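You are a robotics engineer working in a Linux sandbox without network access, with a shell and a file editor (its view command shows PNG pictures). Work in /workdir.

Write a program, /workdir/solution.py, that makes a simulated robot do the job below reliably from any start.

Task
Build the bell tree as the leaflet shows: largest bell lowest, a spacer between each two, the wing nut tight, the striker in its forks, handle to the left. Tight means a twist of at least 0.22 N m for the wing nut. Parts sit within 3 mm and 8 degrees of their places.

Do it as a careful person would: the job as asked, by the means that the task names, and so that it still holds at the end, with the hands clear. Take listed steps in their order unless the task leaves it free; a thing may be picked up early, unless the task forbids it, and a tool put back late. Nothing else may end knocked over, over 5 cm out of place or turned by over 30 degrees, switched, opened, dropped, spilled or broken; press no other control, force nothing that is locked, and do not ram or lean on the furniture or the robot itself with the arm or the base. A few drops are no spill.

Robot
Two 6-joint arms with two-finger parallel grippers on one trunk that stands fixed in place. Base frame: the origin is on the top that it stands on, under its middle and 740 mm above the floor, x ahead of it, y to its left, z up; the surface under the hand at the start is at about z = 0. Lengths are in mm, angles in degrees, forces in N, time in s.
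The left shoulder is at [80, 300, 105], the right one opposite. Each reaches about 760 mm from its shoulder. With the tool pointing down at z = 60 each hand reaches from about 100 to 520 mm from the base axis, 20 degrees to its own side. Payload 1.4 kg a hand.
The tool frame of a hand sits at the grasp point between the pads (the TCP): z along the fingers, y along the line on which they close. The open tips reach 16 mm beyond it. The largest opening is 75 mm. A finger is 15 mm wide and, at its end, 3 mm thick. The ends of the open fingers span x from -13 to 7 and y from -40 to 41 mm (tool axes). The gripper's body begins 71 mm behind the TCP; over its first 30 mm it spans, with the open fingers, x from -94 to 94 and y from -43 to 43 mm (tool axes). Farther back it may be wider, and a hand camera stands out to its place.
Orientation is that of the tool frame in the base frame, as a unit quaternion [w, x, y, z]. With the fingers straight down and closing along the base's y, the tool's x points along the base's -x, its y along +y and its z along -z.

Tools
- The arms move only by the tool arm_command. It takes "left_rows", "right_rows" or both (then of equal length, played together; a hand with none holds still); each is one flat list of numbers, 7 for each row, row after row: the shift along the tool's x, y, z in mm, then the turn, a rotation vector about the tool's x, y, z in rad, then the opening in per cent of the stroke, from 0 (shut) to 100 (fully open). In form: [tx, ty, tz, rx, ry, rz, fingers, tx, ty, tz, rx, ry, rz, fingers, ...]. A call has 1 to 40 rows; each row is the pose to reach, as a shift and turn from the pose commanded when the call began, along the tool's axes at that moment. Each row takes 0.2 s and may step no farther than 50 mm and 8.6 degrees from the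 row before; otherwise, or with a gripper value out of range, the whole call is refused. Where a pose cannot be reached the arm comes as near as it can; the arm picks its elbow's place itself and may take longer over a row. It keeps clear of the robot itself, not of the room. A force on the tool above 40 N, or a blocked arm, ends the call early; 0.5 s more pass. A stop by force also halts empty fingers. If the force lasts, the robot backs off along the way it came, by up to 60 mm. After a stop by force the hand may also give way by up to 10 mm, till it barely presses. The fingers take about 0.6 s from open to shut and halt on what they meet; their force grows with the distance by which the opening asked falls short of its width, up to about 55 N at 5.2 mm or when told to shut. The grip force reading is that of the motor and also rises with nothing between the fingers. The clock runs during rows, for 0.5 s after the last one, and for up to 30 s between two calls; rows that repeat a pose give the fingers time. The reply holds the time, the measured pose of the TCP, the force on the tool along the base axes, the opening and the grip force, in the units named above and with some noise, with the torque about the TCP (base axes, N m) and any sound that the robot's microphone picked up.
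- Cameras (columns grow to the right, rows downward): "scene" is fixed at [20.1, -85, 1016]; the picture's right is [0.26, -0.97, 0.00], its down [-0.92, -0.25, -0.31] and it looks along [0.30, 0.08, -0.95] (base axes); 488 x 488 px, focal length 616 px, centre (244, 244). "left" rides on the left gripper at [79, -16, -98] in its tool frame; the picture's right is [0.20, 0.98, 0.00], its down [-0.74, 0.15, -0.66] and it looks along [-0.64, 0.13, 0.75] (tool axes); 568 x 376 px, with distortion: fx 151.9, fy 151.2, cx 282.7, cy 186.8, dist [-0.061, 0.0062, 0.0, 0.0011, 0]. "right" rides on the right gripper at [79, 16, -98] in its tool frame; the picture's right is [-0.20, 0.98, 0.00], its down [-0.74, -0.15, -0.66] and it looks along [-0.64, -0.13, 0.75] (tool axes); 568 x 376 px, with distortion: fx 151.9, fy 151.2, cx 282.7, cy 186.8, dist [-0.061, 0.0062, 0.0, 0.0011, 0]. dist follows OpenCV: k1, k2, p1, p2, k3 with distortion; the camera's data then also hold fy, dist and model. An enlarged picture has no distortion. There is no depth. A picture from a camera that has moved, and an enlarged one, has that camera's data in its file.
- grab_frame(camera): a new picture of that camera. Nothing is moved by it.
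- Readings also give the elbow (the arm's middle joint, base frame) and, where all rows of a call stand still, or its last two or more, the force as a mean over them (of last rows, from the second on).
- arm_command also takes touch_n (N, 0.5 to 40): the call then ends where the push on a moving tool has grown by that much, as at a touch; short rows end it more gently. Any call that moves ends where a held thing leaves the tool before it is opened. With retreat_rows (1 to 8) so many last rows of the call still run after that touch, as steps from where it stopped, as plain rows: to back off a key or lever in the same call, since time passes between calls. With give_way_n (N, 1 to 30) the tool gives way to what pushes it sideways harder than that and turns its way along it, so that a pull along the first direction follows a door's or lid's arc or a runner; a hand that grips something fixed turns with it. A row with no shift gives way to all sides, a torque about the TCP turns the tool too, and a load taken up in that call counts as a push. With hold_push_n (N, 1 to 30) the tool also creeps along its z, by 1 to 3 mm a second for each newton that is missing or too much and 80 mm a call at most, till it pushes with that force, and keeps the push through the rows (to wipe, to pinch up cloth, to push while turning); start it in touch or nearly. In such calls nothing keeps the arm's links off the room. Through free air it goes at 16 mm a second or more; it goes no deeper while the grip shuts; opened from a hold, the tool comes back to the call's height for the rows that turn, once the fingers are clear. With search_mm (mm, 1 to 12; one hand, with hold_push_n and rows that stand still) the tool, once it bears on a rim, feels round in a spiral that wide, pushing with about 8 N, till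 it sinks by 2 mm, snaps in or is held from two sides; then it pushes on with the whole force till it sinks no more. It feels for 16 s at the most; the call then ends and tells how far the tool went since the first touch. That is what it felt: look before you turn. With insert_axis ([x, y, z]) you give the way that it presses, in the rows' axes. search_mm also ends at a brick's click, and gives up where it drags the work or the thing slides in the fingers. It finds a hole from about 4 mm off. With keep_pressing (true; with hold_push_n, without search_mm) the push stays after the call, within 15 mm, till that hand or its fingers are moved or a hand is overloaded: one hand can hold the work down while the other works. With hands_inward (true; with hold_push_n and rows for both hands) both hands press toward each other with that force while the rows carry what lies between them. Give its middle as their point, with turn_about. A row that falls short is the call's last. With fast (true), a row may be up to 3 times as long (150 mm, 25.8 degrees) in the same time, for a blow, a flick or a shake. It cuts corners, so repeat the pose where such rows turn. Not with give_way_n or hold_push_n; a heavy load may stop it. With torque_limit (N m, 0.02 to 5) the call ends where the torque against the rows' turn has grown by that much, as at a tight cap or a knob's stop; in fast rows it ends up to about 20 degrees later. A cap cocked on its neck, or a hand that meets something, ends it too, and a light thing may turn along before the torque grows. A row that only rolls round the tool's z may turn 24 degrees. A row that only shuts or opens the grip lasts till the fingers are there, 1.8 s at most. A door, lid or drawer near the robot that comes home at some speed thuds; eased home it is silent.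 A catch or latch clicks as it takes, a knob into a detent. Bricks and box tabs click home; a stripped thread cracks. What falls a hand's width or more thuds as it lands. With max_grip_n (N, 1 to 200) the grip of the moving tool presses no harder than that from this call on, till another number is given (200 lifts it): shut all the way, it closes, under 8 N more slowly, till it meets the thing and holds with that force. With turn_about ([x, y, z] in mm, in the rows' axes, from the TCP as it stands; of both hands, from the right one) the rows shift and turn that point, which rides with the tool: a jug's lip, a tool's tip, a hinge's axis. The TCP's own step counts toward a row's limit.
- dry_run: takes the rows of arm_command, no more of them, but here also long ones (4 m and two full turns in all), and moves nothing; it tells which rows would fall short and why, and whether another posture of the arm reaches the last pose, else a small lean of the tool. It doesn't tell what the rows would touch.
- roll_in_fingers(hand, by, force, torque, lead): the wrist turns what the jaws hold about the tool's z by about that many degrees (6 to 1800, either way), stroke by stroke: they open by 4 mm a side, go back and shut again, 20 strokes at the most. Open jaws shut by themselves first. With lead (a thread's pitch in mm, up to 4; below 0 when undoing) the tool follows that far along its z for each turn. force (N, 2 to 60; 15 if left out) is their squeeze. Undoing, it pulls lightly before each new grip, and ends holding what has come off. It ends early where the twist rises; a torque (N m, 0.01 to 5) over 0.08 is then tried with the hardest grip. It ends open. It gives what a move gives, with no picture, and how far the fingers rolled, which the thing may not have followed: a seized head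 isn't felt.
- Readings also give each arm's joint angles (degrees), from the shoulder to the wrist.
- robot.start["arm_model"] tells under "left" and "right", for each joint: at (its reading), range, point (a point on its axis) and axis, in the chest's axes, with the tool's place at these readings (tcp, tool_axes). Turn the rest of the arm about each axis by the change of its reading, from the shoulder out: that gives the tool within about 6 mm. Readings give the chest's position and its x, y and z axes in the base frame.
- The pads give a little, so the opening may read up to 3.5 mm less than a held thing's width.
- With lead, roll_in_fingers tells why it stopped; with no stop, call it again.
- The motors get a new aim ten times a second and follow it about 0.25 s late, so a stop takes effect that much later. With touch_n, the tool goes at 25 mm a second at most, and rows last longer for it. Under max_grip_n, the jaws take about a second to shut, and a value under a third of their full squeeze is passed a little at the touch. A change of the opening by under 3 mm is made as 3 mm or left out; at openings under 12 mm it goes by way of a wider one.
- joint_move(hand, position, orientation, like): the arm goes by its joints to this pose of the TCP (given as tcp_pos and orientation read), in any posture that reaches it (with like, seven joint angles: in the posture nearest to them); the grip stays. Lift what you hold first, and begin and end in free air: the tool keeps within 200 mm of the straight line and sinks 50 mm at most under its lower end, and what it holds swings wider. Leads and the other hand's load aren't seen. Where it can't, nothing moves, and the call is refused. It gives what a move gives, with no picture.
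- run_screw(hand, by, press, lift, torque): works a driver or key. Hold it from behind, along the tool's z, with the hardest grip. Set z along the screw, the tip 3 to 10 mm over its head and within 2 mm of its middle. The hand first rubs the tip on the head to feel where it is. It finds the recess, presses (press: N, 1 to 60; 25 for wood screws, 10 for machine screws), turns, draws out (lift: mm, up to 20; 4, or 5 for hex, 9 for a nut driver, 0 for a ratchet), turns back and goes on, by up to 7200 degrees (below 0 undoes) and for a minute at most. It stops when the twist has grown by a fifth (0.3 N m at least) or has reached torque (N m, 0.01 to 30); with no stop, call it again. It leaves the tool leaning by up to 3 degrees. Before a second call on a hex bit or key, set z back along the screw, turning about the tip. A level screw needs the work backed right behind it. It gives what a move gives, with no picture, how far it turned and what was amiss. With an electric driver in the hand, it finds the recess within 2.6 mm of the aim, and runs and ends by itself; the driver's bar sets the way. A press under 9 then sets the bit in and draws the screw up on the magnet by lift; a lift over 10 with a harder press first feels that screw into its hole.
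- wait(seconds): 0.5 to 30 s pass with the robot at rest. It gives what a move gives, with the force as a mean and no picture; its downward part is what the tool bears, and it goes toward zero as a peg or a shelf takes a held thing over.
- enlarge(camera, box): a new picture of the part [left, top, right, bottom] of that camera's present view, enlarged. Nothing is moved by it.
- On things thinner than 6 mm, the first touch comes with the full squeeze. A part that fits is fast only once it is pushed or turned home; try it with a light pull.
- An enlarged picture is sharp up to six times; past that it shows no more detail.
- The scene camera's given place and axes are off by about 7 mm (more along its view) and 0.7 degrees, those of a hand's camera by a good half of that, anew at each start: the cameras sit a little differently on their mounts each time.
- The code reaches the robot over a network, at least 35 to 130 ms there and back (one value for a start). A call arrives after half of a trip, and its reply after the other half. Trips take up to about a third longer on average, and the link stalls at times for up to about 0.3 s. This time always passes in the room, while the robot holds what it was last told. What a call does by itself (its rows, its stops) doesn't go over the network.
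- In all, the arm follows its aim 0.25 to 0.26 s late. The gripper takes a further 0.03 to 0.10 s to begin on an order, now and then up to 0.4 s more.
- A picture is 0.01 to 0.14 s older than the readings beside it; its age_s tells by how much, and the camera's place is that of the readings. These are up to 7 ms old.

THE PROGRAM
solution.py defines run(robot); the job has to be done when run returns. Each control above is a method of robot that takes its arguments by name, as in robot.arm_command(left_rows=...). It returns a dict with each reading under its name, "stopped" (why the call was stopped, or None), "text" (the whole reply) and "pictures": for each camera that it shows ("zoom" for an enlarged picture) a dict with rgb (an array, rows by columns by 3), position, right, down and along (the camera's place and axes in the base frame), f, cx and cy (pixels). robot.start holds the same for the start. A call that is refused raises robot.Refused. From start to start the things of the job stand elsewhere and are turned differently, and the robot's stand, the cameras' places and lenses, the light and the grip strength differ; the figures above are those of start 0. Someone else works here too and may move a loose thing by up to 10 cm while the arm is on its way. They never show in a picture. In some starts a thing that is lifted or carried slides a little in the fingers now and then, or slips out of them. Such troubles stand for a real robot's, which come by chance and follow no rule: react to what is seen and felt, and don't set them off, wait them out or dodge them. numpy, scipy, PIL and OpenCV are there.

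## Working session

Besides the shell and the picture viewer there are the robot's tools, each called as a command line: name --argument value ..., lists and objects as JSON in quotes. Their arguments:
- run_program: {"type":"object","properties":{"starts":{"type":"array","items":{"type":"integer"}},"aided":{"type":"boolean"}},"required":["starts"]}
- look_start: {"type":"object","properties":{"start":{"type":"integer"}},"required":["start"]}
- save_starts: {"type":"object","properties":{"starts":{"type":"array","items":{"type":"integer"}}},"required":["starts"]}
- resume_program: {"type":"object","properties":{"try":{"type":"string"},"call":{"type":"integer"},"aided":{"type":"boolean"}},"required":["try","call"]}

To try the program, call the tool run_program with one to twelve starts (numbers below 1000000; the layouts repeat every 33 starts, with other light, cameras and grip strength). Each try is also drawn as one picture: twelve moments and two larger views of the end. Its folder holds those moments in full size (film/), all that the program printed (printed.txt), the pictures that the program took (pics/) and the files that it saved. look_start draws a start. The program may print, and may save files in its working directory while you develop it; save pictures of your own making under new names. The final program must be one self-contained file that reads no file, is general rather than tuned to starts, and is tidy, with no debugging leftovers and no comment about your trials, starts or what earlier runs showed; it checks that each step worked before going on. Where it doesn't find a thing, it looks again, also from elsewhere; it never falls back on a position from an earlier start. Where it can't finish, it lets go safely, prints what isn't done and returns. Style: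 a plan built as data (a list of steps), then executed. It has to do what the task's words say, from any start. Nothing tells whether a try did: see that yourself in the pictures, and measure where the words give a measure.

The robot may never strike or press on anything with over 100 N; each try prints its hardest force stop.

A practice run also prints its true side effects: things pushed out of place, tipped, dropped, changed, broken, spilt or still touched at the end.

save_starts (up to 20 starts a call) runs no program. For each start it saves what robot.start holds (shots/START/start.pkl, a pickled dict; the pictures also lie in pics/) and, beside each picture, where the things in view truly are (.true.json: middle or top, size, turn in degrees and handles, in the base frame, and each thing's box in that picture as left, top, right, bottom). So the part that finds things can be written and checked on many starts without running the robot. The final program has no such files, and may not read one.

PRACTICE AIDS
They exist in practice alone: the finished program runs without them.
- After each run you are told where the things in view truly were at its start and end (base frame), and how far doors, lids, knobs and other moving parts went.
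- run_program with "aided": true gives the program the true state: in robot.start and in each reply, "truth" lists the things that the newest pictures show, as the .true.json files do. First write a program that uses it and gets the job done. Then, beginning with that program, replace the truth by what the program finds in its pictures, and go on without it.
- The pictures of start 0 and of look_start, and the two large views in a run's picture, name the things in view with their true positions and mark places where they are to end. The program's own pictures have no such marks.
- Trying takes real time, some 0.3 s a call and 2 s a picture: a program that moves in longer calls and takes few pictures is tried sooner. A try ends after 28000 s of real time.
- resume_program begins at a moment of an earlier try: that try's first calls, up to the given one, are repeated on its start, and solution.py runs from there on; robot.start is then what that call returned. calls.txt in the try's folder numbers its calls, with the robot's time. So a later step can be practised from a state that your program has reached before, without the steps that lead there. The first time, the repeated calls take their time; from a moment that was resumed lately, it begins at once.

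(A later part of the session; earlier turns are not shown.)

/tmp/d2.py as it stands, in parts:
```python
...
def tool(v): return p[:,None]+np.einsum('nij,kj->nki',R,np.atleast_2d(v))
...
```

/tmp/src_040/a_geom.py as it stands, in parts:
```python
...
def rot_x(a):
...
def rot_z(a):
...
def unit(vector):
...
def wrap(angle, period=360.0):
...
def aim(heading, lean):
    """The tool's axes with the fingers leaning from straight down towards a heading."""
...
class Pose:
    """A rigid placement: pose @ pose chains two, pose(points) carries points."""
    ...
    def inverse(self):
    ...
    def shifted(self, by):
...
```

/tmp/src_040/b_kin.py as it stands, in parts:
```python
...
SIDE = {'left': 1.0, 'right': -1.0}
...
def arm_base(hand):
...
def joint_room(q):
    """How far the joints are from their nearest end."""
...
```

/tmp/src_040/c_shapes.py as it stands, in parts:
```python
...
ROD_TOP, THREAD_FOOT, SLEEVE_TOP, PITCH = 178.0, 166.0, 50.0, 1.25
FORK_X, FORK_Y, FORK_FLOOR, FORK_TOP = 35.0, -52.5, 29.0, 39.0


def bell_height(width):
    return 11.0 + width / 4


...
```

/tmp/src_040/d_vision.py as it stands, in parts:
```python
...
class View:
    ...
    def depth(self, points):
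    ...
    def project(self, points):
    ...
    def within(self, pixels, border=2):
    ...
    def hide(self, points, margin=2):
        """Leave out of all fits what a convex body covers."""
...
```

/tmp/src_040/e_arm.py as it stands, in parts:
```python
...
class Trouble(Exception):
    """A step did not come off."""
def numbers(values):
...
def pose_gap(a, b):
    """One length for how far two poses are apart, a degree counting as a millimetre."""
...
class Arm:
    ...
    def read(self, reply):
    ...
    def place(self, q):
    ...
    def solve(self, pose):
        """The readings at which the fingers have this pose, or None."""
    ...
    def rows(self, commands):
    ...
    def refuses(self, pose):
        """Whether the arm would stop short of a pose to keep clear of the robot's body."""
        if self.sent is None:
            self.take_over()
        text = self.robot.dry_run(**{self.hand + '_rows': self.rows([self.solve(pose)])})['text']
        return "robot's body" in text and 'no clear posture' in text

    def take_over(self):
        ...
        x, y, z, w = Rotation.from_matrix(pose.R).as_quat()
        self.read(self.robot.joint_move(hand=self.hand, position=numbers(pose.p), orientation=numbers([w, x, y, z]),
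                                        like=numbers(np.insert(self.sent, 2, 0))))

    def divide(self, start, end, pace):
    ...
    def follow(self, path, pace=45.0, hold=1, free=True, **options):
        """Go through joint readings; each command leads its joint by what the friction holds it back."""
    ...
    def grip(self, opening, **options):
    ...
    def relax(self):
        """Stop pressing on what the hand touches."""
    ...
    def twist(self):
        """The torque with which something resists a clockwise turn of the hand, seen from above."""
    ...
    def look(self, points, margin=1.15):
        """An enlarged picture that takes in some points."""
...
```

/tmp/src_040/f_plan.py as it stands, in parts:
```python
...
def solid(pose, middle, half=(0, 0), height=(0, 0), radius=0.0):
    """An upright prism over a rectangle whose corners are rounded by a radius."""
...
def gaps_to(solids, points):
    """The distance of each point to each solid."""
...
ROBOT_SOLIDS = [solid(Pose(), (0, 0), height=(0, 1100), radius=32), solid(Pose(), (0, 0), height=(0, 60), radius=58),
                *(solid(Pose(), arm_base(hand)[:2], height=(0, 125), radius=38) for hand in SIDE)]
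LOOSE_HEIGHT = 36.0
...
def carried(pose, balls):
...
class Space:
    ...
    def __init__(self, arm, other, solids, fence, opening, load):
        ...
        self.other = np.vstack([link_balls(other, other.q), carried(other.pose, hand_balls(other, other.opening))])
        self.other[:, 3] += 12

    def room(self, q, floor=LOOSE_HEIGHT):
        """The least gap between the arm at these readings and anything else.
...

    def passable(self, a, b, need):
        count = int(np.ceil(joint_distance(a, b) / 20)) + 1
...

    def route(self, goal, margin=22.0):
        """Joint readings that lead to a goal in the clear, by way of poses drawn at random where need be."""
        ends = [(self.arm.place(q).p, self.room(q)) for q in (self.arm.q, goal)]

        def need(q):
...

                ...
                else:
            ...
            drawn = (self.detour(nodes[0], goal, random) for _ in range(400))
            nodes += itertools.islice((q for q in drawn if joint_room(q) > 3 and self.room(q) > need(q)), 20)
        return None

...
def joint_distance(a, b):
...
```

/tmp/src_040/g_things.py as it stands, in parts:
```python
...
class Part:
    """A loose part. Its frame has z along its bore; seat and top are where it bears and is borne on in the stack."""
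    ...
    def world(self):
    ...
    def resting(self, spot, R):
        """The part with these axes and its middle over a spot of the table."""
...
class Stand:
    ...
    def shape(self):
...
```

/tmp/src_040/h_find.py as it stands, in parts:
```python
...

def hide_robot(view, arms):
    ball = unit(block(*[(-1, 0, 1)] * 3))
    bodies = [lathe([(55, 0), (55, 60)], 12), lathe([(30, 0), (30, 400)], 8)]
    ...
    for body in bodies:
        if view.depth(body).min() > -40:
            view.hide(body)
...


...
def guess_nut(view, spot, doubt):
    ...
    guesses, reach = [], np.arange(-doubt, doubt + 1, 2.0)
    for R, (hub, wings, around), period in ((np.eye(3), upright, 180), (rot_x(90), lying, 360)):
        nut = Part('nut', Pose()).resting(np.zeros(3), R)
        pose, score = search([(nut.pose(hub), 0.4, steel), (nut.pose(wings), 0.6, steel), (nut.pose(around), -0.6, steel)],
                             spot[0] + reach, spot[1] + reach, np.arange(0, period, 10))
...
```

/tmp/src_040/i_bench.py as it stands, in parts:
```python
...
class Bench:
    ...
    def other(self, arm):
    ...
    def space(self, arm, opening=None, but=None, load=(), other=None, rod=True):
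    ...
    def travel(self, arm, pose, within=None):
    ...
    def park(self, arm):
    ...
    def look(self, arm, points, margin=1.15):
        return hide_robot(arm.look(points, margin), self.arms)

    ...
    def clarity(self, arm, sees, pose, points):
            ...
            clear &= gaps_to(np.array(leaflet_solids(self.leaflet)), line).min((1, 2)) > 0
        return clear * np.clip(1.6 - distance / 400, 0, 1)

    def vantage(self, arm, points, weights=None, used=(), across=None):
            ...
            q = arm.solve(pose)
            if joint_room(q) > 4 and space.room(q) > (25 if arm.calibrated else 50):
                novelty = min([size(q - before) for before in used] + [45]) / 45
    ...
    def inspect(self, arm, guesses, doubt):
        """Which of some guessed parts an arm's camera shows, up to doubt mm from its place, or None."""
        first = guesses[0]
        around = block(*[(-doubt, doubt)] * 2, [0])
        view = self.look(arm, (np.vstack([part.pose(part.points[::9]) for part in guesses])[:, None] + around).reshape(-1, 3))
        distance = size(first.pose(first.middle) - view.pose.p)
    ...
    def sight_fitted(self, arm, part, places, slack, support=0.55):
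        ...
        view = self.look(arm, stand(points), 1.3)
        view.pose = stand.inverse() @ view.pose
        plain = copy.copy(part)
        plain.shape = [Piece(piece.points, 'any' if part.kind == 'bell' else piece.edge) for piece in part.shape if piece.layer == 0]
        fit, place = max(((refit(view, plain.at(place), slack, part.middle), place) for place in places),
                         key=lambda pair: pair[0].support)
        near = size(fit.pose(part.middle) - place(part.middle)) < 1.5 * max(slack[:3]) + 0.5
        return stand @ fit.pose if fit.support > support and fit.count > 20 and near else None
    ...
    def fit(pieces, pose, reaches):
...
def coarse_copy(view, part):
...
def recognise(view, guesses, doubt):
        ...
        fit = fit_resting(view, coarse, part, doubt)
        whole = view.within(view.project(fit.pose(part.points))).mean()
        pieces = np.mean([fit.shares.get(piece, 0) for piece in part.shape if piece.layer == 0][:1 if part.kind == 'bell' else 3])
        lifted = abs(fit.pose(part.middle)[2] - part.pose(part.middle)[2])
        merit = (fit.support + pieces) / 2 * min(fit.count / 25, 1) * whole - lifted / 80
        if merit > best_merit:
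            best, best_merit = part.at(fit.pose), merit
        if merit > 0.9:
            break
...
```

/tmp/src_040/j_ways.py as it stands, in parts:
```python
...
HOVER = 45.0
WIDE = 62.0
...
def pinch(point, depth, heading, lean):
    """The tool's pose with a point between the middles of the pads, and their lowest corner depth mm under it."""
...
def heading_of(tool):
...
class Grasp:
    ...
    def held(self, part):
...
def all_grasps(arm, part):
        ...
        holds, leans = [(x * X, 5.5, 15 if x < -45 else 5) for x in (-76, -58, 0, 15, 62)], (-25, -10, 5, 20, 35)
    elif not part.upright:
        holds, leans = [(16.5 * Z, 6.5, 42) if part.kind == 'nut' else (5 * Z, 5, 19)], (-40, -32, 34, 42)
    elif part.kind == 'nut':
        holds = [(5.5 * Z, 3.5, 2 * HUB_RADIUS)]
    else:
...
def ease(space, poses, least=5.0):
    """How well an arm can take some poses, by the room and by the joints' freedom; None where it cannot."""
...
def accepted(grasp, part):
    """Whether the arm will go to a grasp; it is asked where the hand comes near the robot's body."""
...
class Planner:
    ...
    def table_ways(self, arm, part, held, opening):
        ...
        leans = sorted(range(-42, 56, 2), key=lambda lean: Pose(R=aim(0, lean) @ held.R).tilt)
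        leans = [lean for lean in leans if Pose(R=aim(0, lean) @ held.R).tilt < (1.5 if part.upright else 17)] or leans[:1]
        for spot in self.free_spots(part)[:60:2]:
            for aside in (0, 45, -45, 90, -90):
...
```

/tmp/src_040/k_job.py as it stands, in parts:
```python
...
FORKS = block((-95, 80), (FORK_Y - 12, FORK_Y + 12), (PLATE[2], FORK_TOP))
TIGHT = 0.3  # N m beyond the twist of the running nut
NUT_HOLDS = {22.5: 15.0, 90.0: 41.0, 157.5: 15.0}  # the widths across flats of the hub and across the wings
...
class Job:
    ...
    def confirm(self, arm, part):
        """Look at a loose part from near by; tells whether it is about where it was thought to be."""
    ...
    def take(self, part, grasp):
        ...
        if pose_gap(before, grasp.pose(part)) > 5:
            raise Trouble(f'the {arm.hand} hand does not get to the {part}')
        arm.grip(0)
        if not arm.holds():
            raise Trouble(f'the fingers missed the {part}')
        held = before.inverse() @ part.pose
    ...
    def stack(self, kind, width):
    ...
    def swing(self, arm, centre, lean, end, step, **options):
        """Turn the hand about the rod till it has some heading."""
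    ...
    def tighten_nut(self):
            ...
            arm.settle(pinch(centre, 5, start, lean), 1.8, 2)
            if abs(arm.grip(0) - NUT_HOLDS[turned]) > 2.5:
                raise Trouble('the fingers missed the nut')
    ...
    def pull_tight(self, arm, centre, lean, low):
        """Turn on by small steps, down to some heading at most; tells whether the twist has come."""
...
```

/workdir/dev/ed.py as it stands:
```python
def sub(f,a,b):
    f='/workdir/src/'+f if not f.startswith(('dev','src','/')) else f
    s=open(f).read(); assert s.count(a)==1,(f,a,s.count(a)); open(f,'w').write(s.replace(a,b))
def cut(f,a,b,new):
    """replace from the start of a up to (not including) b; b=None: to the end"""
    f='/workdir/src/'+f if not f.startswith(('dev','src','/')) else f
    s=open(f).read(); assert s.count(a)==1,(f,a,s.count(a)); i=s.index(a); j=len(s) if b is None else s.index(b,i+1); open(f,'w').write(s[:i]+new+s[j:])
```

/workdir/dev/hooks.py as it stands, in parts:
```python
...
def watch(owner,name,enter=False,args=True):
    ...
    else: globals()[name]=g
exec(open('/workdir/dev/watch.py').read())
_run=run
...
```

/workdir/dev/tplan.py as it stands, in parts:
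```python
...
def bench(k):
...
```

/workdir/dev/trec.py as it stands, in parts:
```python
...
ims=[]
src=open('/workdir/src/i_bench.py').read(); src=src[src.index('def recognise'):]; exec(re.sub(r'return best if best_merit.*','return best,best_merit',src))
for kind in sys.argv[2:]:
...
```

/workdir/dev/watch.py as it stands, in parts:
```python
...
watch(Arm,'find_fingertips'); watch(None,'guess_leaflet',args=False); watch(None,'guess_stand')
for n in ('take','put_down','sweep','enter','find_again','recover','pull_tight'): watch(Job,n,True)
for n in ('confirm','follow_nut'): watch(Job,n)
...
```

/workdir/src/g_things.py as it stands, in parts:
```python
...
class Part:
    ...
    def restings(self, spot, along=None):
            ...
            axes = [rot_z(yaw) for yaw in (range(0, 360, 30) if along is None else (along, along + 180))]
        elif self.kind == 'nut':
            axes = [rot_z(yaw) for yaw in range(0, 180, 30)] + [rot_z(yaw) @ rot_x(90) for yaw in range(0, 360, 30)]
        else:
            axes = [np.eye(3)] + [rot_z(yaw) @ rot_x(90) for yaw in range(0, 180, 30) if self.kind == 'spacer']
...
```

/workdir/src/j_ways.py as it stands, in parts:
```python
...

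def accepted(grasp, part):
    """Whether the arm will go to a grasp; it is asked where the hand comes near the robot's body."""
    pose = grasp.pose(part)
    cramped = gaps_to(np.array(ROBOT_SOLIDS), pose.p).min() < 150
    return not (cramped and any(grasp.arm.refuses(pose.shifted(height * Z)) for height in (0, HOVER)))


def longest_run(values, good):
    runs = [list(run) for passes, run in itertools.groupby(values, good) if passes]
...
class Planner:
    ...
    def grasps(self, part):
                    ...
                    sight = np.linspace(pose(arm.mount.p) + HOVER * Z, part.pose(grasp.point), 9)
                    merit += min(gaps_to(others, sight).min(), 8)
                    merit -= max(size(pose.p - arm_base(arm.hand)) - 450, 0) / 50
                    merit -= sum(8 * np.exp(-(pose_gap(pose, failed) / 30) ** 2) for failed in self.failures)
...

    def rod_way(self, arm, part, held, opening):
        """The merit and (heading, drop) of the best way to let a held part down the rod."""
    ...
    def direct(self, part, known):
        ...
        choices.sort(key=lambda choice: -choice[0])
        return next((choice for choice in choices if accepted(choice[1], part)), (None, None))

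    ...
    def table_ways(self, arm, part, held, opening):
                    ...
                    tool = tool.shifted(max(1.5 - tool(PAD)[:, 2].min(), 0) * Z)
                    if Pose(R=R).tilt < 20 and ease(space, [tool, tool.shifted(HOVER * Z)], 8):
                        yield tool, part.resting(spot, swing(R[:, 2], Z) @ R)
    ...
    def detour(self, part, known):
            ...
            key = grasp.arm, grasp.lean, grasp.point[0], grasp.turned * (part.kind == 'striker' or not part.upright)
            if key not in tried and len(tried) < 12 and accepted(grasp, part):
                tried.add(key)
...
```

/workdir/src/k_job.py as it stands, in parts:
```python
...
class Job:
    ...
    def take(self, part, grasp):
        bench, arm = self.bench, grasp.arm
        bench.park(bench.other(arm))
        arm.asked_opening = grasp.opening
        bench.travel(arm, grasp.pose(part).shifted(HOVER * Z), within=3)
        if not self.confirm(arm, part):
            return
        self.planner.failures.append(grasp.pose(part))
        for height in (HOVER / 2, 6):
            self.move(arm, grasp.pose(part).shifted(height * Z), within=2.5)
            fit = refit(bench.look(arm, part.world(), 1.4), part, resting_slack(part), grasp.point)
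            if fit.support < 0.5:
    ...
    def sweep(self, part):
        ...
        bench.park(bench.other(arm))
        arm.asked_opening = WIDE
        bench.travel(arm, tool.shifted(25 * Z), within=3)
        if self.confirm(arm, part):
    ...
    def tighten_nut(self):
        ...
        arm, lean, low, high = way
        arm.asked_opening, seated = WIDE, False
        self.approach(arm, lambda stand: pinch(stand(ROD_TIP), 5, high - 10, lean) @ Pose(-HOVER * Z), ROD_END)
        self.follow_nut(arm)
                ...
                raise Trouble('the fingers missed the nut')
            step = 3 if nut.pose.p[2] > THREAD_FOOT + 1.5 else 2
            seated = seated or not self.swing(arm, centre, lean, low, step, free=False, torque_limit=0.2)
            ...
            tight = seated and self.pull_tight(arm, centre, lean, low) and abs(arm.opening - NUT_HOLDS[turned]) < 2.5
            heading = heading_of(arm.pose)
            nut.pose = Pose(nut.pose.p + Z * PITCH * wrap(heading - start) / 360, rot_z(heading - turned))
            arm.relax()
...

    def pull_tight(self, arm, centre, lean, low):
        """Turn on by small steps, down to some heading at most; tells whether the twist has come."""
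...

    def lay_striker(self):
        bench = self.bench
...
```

```bash
cd /workdir && cat > /tmp/e1.py <<'P'
import sys
sys.path.insert(0,'dev')
from ed import *
# robot mask only for what is in front
sub('src/h_find.py',"def hide_robot(view, arms):\n","def hide_robot(view, arms, within=np.inf):\n    \"\"\"Leave out of a view what the robot covers, as far as it is within some depth.\"\"\"\n")
sub('src/h_find.py',"if view.depth(body).min() > -40:","if -40 < view.depth(body).min() < within:")
sub('src/i_bench.py',"        return hide_robot(arm.look(points, margin), self.arms)","        view = arm.look(points, margin)\n        return hide_robot(view, self.arms, view.depth(points).max())")
# the stack hides things
sub('src/i_bench.py',"""        return clear * np.clip(1.6 - distance / 400, 0, 1)""","""        for part in self.stand.stack[::2]:
            share = (part.pose.p[2] + 4 - points[:, 2:]) / (eye[2] - points[:, 2:])
            crossing = points + share * (eye - points) - part.pose.p
            clear &= (share[:, 0] < 0) | (np.linalg.norm(crossing, axis=1) > part.width / 2 + 3)
        return clear * np.clip(1.6 - distance / 400, 0, 1)""")
sub('src/i_bench.py',"""        view.pose = stand.inverse() @ view.pose
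""","""        view.pose = stand.inverse() @ view.pose
        if part.kind == 'striker' and view.pose.p[1] > FORK_Y:
            for piece in self.stand.shape():
                if piece.layer > 1:
                    view.hide(piece.points)
""")
# a known part need not be wholly in view
sub('src/i_bench.py',"""        whole = view.within(view.project(fit.pose(part.points))).mean()
        pieces = np.mean([fit.shares.get(piece, 0) for piece in part.shape if piece.layer == 0][:1 if part.kind == 'bell' else 3])
        lifted = abs(fit.pose(part.middle)[2] - part.pose(part.middle)[2])
        merit = (fit.support + pieces) / 2 * min(fit.count / 25, 1) * whole - lifted / 80
""","""        whole = view.within(view.project(fit.pose(part.points))).mean()
        pieces = [fit.shares.get(piece, 0) for piece in part.shape if piece.layer == 0][:1 if part.kind == 'bell' else 3]
        lifted = abs(fit.pose(part.middle)[2] - part.pose(part.middle)[2])
        if known and part.kind == 'striker':
            whole, pieces, lifted = min(whole / 0.4, 1), sorted(pieces)[1:], lifted / 2
        merit = (fit.support + np.mean(pieces)) / 2 * min(fit.count / 25, 1) * whole - lifted / 80
""")
sub('src/i_bench.py',"""    first = guesses[0]
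    coarse = coarse_copy(view, first)
""","""    first, known = guesses[0], len(guesses) == 1
    coarse = coarse_copy(view, first)
""")
# the nut's ways of lying
sub('src/h_find.py',"""    for R, (hub, wings, around), period in ((np.eye(3), upright, 180), (rot_x(90), lying, 360)):
        nut = Part('nut', Pose()).resting(np.zeros(3), R)
""","""    for R in NUT_RESTS:
        nut = Part('nut', Pose()).resting(np.zeros(3), R)
        (hub, wings, around), period = (upright, 180) if nut.upright else (lying, 360)
""")
sub('src/c_shapes.py',"""def bell_height(width):""","""# The nut stands, lies on its hub, or lies on its hub and on one or both of its wings.
NUT_RESTS = [np.eye(3), rot_x(90), rot_x(90) @ rot_z(17.5), rot_x(90) @ rot_z(-17.5), rot_x(123)]


def bell_height(width):""")
sub('src/c_shapes.py',"FORK_TOP = 35.0, -52.5, 29.0, 39.0\n\n\n","FORK_TOP = 35.0, -52.5, 29.0, 39.0\n")
sub('src/g_things.py',"""        elif self.kind == 'nut':
            axes = [rot_z(yaw) for yaw in range(0, 180, 30)] + [rot_z(yaw) @ rot_x(90) for yaw in range(0, 360, 30)]
""","")
# robot body as the controller sees it
sub('src/f_plan.py',"""                *(solid(Pose(), arm_base(hand)[:2], height=(0, 125), radius=38) for hand in SIDE)]""","""                *(solid(Pose(), arm_base(hand)[:2], height=(0, 134), radius=46) for hand in SIDE),
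                *(solid(Pose(), arm_base(hand)[:2], (0, 80), (0, 42), 38) for hand in SIDE)]""")
sub('src/f_plan.py',"self.other[:, 3] += 12","self.other[:, 3] += 22")
sub('src/f_plan.py',"""    def passable(self""","""    def body_gap(self, pose):
        \"\"\"The gap between the hand at a pose and the robot's body.\"\"\"
        hand = carried(pose, self.hand)
        return (gaps_to(np.array(ROBOT_SOLIDS), hand[:, :3]) - hand[:, 3:]).min()

    def passable(self""")
sub('src/j_ways.py',"""                    merit += min(gaps_to(others, sight).min(), 8)
""","""                    merit += min(gaps_to(others, sight).min(), 8) + min(spaces[grasp.opening].body_gap(pose) - 32, 0)
""")
sub('src/j_ways.py',"""def accepted(grasp, part):
    \"\"\"Whether the arm will go to a grasp; it is asked where the hand comes near the robot's body.\"\"\"
    pose = grasp.pose(part)
    cramped = gaps_to(np.array(ROBOT_SOLIDS), pose.p).min() < 150
    return not (cramped and any(grasp.arm.refuses(pose.shifted(height * Z)) for height in (0, HOVER)))


""","")
sub('src/j_ways.py',"""    def rod_way(self""","""    def accepted(self, grasp, part):
        \"\"\"Whether the arm will go to a grasp; it is asked where the hand comes near the robot's body.\"\"\"
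        pose, arm = grasp.pose(part), grasp.arm
        inward = 5 * unit((arm_base(arm.hand) - pose.p) * [1, 1, 0])
        return self.space(arm, grasp.opening).body_gap(pose) > 45 or not any(
            arm.refuses(pose.shifted(inward + height * Z)) for height in (-4, HOVER / 2, HOVER))

    def rod_way(self""")
sub('src/j_ways.py',"if accepted(choice[1], part)","if self.accepted(choice[1], part)")
sub('src/j_ways.py',"and accepted(grasp, part)","and self.accepted(grasp, part)")
sub('src/j_ways.py',"if Pose(R=R).tilt < 20 and ease(space, [tool, tool.shifted(HOVER * Z)], 8):","if Pose(R=R).tilt < 20 and ease(space, [tool, tool.shifted(HOVER * Z)], 8) and space.body_gap(tool) > 32:")
sub('src/e_arm.py',"""        text = self.robot.dry_run(**{self.hand + '_rows': self.rows([self.solve(pose)])})['text']
        return "robot's body" in text and 'no clear posture' in text
""","""        q = self.solve(pose)
        text = self.robot.dry_run(**{self.hand + '_rows': self.rows([self.q if q is None else q])})['text']
        return 'no clear posture' in text and 'other arm' not in text
""")
sub('src/e_arm.py',"""        self.read(self.robot.joint_move(hand=self.hand, position=numbers(pose.p), orientation=numbers([w, x, y, z]),
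                                        like=numbers(np.insert(self.sent, 2, 0))))
""","""        with contextlib.suppress(self.robot.Refused):
            self.read(self.robot.joint_move(hand=self.hand, position=numbers(pose.p), orientation=numbers([w, x, y, z]),
                                            like=numbers(np.insert(self.sent, 2, 0))))
""")
sub('src/k_job.py',"""        bench.park(bench.other(arm))
        arm.asked_opening = grasp.opening
        bench.travel(arm, grasp.pose(part).shifted(HOVER * Z), within=3)
        if not self.confirm(arm, part):
            return
        self.planner.failures.append(grasp.pose(part))
""","""        bench.park(bench.other(arm))
        self.planner.failures.append(grasp.pose(part))
        if not self.planner.accepted(grasp, part):
            return
        arm.asked_opening = grasp.opening
        bench.travel(arm, grasp.pose(part).shifted(HOVER * Z), within=3)
        if not self.confirm(arm, part):
            return
""")
# the nut's strokes
sub('src/k_job.py',"        arm.asked_opening, seated = WIDE, False\n","        arm.asked_opening = WIDE\n")
cut('src/k_job.py',"            step = 3 if nut.pose.p[2]","            heading = heading_of(arm.pose)\n","""            tight = self.turn_nut(arm, centre, lean, low) and abs(arm.opening - NUT_HOLDS[turned]) < 2.5
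""")
cut('src/k_job.py',"    def pull_tight(","    def lay_striker",'''    def turn_nut(self, arm, centre, lean, low):
        """Turn the gripped nut on, down to some heading at most; tells whether it has come tight.

        It is turned in one go till the twist rises, and from there by small steps for as long as the twist lasts.
        """
        for _ in range(4):
            if self.swing(arm, centre, lean, low, 3, free=False, torque_limit=0.2):
                self.running_twists.append(arm.twist())
                break
            twists = [0.0]
            for heading in np.arange(low + wrap(heading_of(arm.pose) - low) - 3, low - 2, -3):
                arm.follow([arm.solve(pinch(centre, 5, heading, lean))], hold=2, free=False)
                twists.append(arm.twist() - np.median(self.running_twists))
                if min(twists[-2:]) > TIGHT - 0.04 and twists[-1] > TIGHT or twists[-1] > 1.5 * TIGHT:
                    return True
                if len(twists) > 4 and np.mean(twists[-4:]) < 0.06:
                    break
            else:
                break
        return False

''')
sub('dev/watch.py',"'recover','pull_tight'","'recover','turn_nut'")
P
python3 /tmp/e1.py && python3 /tmp/t1.py runs/040_start39/rec13{16,30,42}.pkl runs/040_start46/rec12{30,40,49}.pkl runs/040_start33/rec0{736,739,812,852,861}.pkl; cat dev/tplan.py
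```

```text
runs/040_start39/rec1316.pkl
  sup 0.86 pieces [0.83, 0.82, 0.91] whole 1.00 lifted 3.2 merit 0.83 [ 130.41 -110.52   15.79]
runs/040_start39/rec1330.pkl
  sup 0.81 pieces [0.89, 0.25, 0.82] whole 1.00 lifted 5.1 merit 0.77 [ 128.69 -110.22   17.69]
runs/040_start39/rec1342.pkl
  sup 0.88 pieces [0.82, 0.9, 1.0] whole 1.00 lifted 4.3 merit 0.86 [ 128.86 -111.13   15.79]
runs/040_start46/rec1230.pkl
  sup 0.93 pieces [0.43, 0.82, 0.98] whole 1.00 lifted 1.4 merit 0.90 [ 206.99 -185.74    9.98]
runs/040_start46/rec1240.pkl
  sup 0.97 pieces [0, 0.73, 1.0] whole 1.00 lifted 0.3 merit 0.91 [ 205.53 -184.9    10.91]
runs/040_start46/rec1249.pkl
  sup 0.99 pieces [0, 0.92, 1.0] whole 1.00 lifted 1.1 merit 0.96 [ 205.98 -184.81    9.8 ]
runs/040_start33/rec0736.pkl
  sup 0.19 pieces [0.12, 0.46, 0.07, 0.22, 0] whole 1.00 lifted 0.7 merit 0.20 [170.39 227.56   9.84]
  sup 0.44 pieces [0.34, 0.37, 0.42, 0.75, 0] whole 1.00 lifted 1.1 merit 0.40 [178.92 218.9    7.41]
  sup 0.39 pieces [0.53, 0.34, 0.0, 0, 0.23] whole 1.00 lifted 1.1 merit 0.33 [182.09 212.45   7.38]
  sup 0.89 pieces [0.96, 0.96, 0.98, 0.54, 0] whole 1.00 lifted 1.9 merit 0.90 [178.84 218.26   6.55]
runs/040_start33/rec0739.pkl
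  sup 0.35 pieces [0.38, 0.14, 0.55, 0.38, 0] whole 1.00 lifted 0.1 merit 0.35 [179.78 213.99  10.58]
  sup 0.57 pieces [0.69, 0.65, 0.37, 0, 0.5] whole 1.00 lifted 3.3 merit 0.53 [181.08 219.05   5.24]
  sup 0.41 pieces [0.52, 0.51, 0.05, 0, 0.5] whole 1.00 lifted 4.3 merit 0.33 [179.98 218.99   4.16]
  sup 0.92 pieces [0.97, 0.97, 0.94, 0, 0.71] whole 1.00 lifted 2.2 merit 0.91 [180.47 218.68   6.3 ]
runs/040_start33/rec0812.pkl
  sup 0.21 pieces [0.21, 0.41, 0.07, 0.18, 0] whole 1.00 lifted 0.8 merit 0.21 [172.64 227.95   9.72]
  sup 0.46 pieces [0.91, 0.33, 0.23, 0.38, 0] whole 1.00 lifted 0.7 merit 0.47 [180.54 221.     7.78]
  sup 0.36 pieces [0.4, 0.37, 0.56, 0, 0.18] whole 1.00 lifted 1.3 merit 0.38 [182.47 214.29   7.22]
  sup 0.88 pieces [0.96, 0.96, 0.95, 0.52, 0] whole 1.00 lifted 1.6 merit 0.90 [179.52 219.81   6.89]
  sup 0.25 pieces [0.17, 0.31, 0.23, 0.29, 0] whole 1.00 lifted 1.1 merit 0.23 [174.96 216.59   8.37]
runs/040_start33/rec0852.pkl
  sup 0.19 pieces [0.04, 0.52, 0.14, 0.13, 0] whole 1.00 lifted 2.2 merit 0.18 [173.11 232.    12.7 ]
  sup 0.42 pieces [0.19, 0.42, 0.44, 0.74, 0] whole 1.00 lifted 1.7 merit 0.36 [178.62 223.32  10.17]
  sup 0.43 pieces [0.48, 0.44, 0.5, 0, 0.26] whole 1.00 lifted 2.1 merit 0.43 [181.12 212.77   6.42]
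  sup 0.91 pieces [1.0, 0.98, 0.98, 0.55, 0] whole 1.00 lifted 1.9 merit 0.92 [178.24 218.85   6.6 ]
runs/040_start33/rec0861.pkl
  sup 0.30 pieces [0.39, 0.34, 0.15, 0.29, 0] whole 1.00 lifted 1.8 merit 0.27 [178.82 211.54   8.71]
  sup 0.76 pieces [0.97, 0.4, 0.95, 0, 0] whole 1.00 lifted 4.3 merit 0.71 [175.7  215.31   4.16]
  sup 0.73 pieces [0.97, 0.31, 1.0, 0, 0] whole 1.00 lifted 1.9 merit 0.72 [176.13 215.43   6.57]
  sup 0.86 pieces [0.97, 0.92, 0.73, 0, 0] whole 1.00 lifted 2.7 merit 0.83 [176.16 215.14   5.81]
  sup 0.19 pieces [0.22, 0.29, 0.03, 0, 0.24] whole 1.00 lifted 1.7 merit 0.16 [179.2  210.8    5.57]
import sys; sys.path.insert(0,'/workdir/dev')
from rec import *
import time
class Rb:
    def __init__(s,k): s.start=pickle.load(open(f'/workdir/shots/{k}/start.pkl','rb'))
def bench(k):
    b=Bench(Rb(k))
    for a in b.arms: a.calibrated=True; a.q=a.solve(parking(a))
    for t in things(k):
        P=Pose(t['centre'][:2]+[0],rot_z(t['yaw']))
        if t['name']=='leaflet': b.leaflet=P@Pose([0,-96.5,0]); b.posts+=list(b.leaflet(block((-210, 210), [-20], [0]))); continue
        if 'stand' in t['name']: b.stand=Stand(P); b.posts+=list(P(STAND_MARKS[:4])); continue
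        kind=t['name'].split()[-1]; p=Part(kind,P,int(t['size'][0]) if kind=='bell' else 0)
        p=p.resting(P.p,P.R@rot_x(90) if kind=='nut' and t['tilt']>45 else P.R); b.parts.append(p)
        b.posts += [p.pose(end) for end in (p.points.min(0), p.points.max(0))]
    b.table=block((0,450),(0,560),[0]); return b
Arm.refuses=lambda s,p: False
if __name__=='__main__':
  for k in map(int,sys.argv[1:]):
    b=bench(k); pl=Planner(b); out=[]; t0=time.process_time()
    order=[x for w in BELL_WIDTHS for x in (('bell',w),('spacer',0))][:-1]+[('nut',0),('striker',0)]
    for kind,w in order:
        c=[p for p in b.parts if (p.kind,p.width)==(kind,w)]; s=kind[:3] if not w else str(w)
        if not c:
            if kind in('bell','spacer'): p=Part(kind,Pose(),w); b.stand.stack.append(p); b.fitted.append(p)
            out.append(s+'?'); continue
        known={}; g=None
        for p in c:
            m,g=pl.direct(p,known)
            if g: break
        if not g:
            p=c[0]; g,way=pl.detour(p,known)
            if g: s+='[%s%d>%d,%d]'%(g.arm.hand[0],g.lean,*way[1].pose.p[:2]); p.pose=way[1].pose
            elif kind=='bell':
                d=pl.sweep_way(p)
                if d: s+='[sweep %s %s]'%(d[2].round(),d[1].R[2].round(2)); p.pose=p.pose.shifted(.85*d[2])
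            m,g=pl.direct(p,known)
            if not g and kind=='bell':
                g,way=pl.detour(p,known)
                if g: s+='[%s%d>%d,%d]'%(g.arm.hand[0],g.lean,*way[1].pose.p[:2]); p.pose=way[1].pose; m,g=pl.direct(p,known)
        if g:
            w_=pl.way(g.arm,p,g.held(p),g.opening)[1]
            s+=':%s%d'%(g.arm.hand[0],g.lean)+(('d%d'%w_[1] if w_[1]>2 else '') if kind in('bell','spacer') else 'a%d'%(w_[0]-w_[1]) if kind=='nut' else 'x%dr%d'%(g.point[0],w_))
        else: s+=':FAIL'
        b.parts.remove(p); b.fitted.append(p)
        if kind in('bell','spacer'): b.stand.stack.append(p)
        if kind=='nut':
            p.pose=b.stand.pose@Pose(ROD+Z*166); t=pl.turning_way(p); s+=' turn:%s%d/%d'%(t[0].hand[0],t[1],t[3]-t[2]) if t else ' turn:FAIL'
        out.append(s)
    print(k,' '.join(out),'%.0fs'%(time.process_time()-t0),flush=True)
```

```bash
cd /workdir && cat > /tmp/e2.py <<'P'
import sys
sys.path.insert(0,'dev')
from ed import *
sub('j_ways.py',"""    elif not part.upright:
        holds, leans = [(16.5 * Z, 6.5, 42) if part.kind == 'nut' else (5 * Z, 5, 19)], (-40, -32, 34, 42)
""","""    elif not part.upright:
        above = part.pose(16.5 * Z)[2] - part.world()[:, 2].min()
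        holds, leans = [(16.5 * Z, above - 1, 42) if part.kind == 'nut' else (5 * Z, 5, 19)], (-40, -32, -15, 15, 34, 42)
""")
sub('j_ways.py',"""        leans = [lean for lean in leans if Pose(R=aim(0, lean) @ held.R).tilt < (1.5 if part.upright else 17)] or leans[:1]
""","""        leans = [lean for lean in leans if Pose(R=aim(0, lean) @ held.R).tilt < (1.5 if part.upright else 36)] or leans[:1]
""")
sub('j_ways.py',"if Pose(R=R).tilt < 20 and ease(space, [tool, tool.shifted(HOVER * Z)], 8) and","if ease(space, [tool, tool.shifted(HOVER * Z)], 8) and")
sub('k_job.py',"""        arm.grip(0)
        if not arm.holds():""","""        arm.grip(0, max_grip_n=GENTLE if grasp.width > 40 else FIRM)
        if not arm.holds():""")
sub('k_job.py',"abs(arm.grip(0) - NUT","abs(arm.grip(0, max_grip_n=FIRM) - NUT")
sub('k_job.py',"TIGHT = 0.3 ","GENTLE, FIRM = 12, 200  # N; the tips of the nut's wings would snap out of a firm grip\nTIGHT = 0.3 ")
sub('k_job.py',"""            raise Trouble(f'the {arm.hand} hand does not get to the {part}')
""","""            raise Trouble(f'the {arm.hand} hand does not get to the {part}')
        if pose_gap(before, grasp.pose(part)) > 2:
            arm.relax()
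""")
P
python3 /tmp/e2.py; cat > dev/extra.py <<'P'

_make=make_plan
def make_plan(job):
    plan=_make(job); return plan[:[s.words for s in plan].index('start the wing nut on the thread')+1]
P
dev/build.sh x; dev/res.sh 040_start33 721; (timeout 500 python3 dev/tplan.py 0 2 3 > /tmp/p1.out & timeout 500 python3 dev/tplan.py 13 6 1 > /tmp/p2.out; wait); cat /tmp/p1.out /tmp/p2.out
```

```text
2489 lines
/workdir/runs/040_start33/snap0721.pkl
0 96:r35d39 spa:l35d26 88:l35d15 spa:l35d6 80:r35d3 spa:l30d3 72:l35d3 spa:l30d3 64:r35d3 spa:FAIL 56:r35d3 nut[l-15>120,90]:r40a80 turn:r50/120 str:r20x-76r-10 35s
2 96:l35d39 spa:l35d26 88:l35d15 spa:l30d10 80:r35d3 spa:l30d3 72:l35d3 spa:l30d3 64:r35d3 spa[l-12>390,300]:l30d3 56:l30d3 nut[l0>390,300]:l40a80 turn:l50/112 str[l5>180,-30]:l35x0r30 40s
3 96:r35d39 spa:r35d26 88:r35d15 spa:r35d6 80:r35d3 spa[r0>180,0]:r30d3 72:r30d3 spa? 64:r50d10 spa? 56:r30d3 nut:r45a100 turn:r45/112 str:r35x0r30 28s
13 96:r35d39 spa:l35d26 88:l35d15 spa:l35d6 80:r35d3 spa:l30d3 72:l30d3 spa:l30d3 64:r35d3 spa[l-24>390,300]:l30d3 56:r35d3 nut[l-12>360,180]:l45a100 turn:l50/120 str:r20x62r30 40s
6 96:r35d39 spa:l35d26 88:l35d15 spa:l35d6 80:r35d3 spa:r45d46 72:l30d3 spa:l30d3 64:r30d3 spa:l30d3 56:r30d3 nut:l45a100 turn:l50/120 str:l35x15r30 36s
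1 96:r35d39 spa:l35d26 88:l35d15 spa:l35d6 80:r35d3 spa:l30d3 72:l30d3 spa:r35d3 64:r35d3 spa[l-24>300,-90]:r30d3 56:r30d3 nut[l-32>299,-90]:r45a100 turn:r45/108 str:l35x0r30 44s
```

```bash
cd /workdir && cat > /tmp/e3.py <<'P'
import sys
sys.path.insert(0,'dev')
from ed import *
sub('f_plan.py',"""                *(solid(Pose(), arm_base(hand)[:2], height=(0, 134), radius=46) for hand in SIDE),
                *(solid(Pose(), arm_base(hand)[:2], (0, 80), (0, 42), 38) for hand in SIDE)]""","""                *(solid(Pose(), arm_base(hand)[:2], height=(0, 125), radius=38) for hand in SIDE)]
# The arms' own control keeps the hands out of these wider bodies.
BERTHS = np.array([*ROBOT_SOLIDS[:2], *(solid(Pose(), arm_base(hand)[:2], height=(0, 147), radius=59) for hand in SIDE),
                   *(solid(Pose(), arm_base(hand)[:2], (0, 85), (0, 56), 52) for hand in SIDE)])""")
cut('f_plan.py',"    def body_gap(","    def route(",'''    def berth(self, pose):
        """How far the hand at a pose is from where the arm's own control would stop it."""
        hand = carried(pose, self.hand)
        return (gaps_to(BERTHS, hand[:, :3]) - hand[:, 3:]).min()

    def leeway(self, q):
        return min(self.room(q), self.berth(self.arm.place(q)) + 12)

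    def passable(self, a, b, need):
        count = int(np.ceil(joint_distance(a, b) / 20)) + 1
        shares = sorted(np.arange(1, count) / count, key=lambda share: abs(share - 0.5))
        return all(self.leeway(q) > need(q) for q in (a + (b - a) * share for share in shares))

''')
sub('f_plan.py',"self.room(q)) for q in (self.arm.q, goal)]","self.leeway(q)) for q in (self.arm.q, goal)]")
sub('f_plan.py',"> 3 and self.room(q) > need(q))","> 3 and self.leeway(q) > need(q))")
sub('j_ways.py',"min(spaces[grasp.opening].body_gap(pose) - 32, 0)","min(spaces[grasp.opening].berth(pose) - 20, 0)")
sub('j_ways.py',".body_gap(pose) > 45",".berth(pose) > 30")
sub('j_ways.py',"space.body_gap(tool) > 32","space.berth(tool) > 20")
sub('i_bench.py',"if joint_room(q) > 4 and space.room(q) > (25","if joint_room(q) > 4 and space.leeway(q) > (25")
P
python3 /tmp/e3.py; dev/build.sh x;  timeout 500 python3 dev/tplan.py 0
```

```text
2494 lines
0 96:r35d39 spa:l35d26 88:l35d15 spa:l35d6 80:r35d3 spa:l30d3 72:l35d3 spa:l30d3 64:r35d3 spa[l-24>150,30]:l30d3 56:r35d3 nut[l15>120,90]:r45a100 turn:r50/120 str:r20x-76r-10 39s
```

resume_program --try "040_start33" --call 721

```text
start 33: the program ran to its end; ended at 958 s after 100 calls; force stops 0; side effects: none; picture: runs/041_start33/film.png
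truly, at the start (base frame, mm): bell tree stand middle [368.0, 7.0, 89.0], turned -159.0 degrees; cup bell middle [400.0, -170.0, 18.0], turned -91.0 degrees; spacer middle [152.0, 54.0, 5.0], turned -121.0 degrees; cup bell middle [427.0, 324.0, 17.0], turned -125.0 degrees; spacer middle [251.0, 159.0, 5.0], turned -77.0 degrees; cup bell middle [307.0, -288.0, 16.0], turned -7.0 degrees; spacer middle [323.0, 151.0, 5.0], turned 88.0 degrees; cup bell middle [426.0, 174.0, 15.0], turned 132.0 degrees; spacer middle [288.0, 333.0, 5.0], turned -54.0 degrees; cup bell middle [459.0, -291.0, 14.0], turned -70.0 degrees; spacer middle [110.0, 234.0, 5.0], turned -125.0 degrees; cup bell middle [299.0, -172.0, 13.0], turned -81.0 degrees; striker middle [160.0, -180.0, 7.0], turned -106.0 degrees; wing nut middle [186.0, 219.0, 9.0], turned 178.0 degrees; leaflet middle [598.0, 23.0, 133.0], turned -89.0 degrees
truly, at the end (base frame, mm): bell tree stand middle [368.0, 7.0, 89.0], turned -159.0 degrees; cup bell middle [373.0, -6.0, 44.0], turned -47.0 degrees; cup bell middle [373.0, -6.0, 65.0], turned 162.0 degrees; cup bell middle [373.0, -6.0, 87.0], turned 16.0 degrees; spacer middle [373.0, -6.0, 87.0], turned 4.0 degrees; cup bell middle [373.0, -6.0, 109.0], turned 57.0 degrees; spacer middle [373.0, -6.0, 108.0], turned -129.0 degrees; cup bell middle [374.0, -6.0, 131.0], turned -46.0 degrees; cup bell middle [374.0, -6.0, 153.0], turned -56.0 degrees; striker middle [160.0, -180.0, 7.0], turned -106.0 degrees; wing nut middle [373.0, -6.0, 183.0], turned -172.0 degrees; leaflet middle [598.0, 23.0, 133.0], turned -89.0 degrees
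The bell tree is built.
```

```bash
cd /workdir && ls && wc -l src/*.py && ls runs 2>/dev/null | tail
```

```text
dev
pics
runs
shots
solution.py
src
start0
   113 src/a_geom.py
    52 src/b_kin.py
   133 src/c_shapes.py
   224 src/d_vision.py
   260 src/e_arm.py
   144 src/f_plan.py
   108 src/g_things.py
   166 src/h_find.py
   423 src/i_bench.py
   244 src/j_ways.py
   398 src/k_job.py
    46 src/z_run.py
  2311 total
038_start5
039_start5
040_start33
040_start34
040_start35
040_start36
040_start38
040_start39
040_start46
041_start33
```

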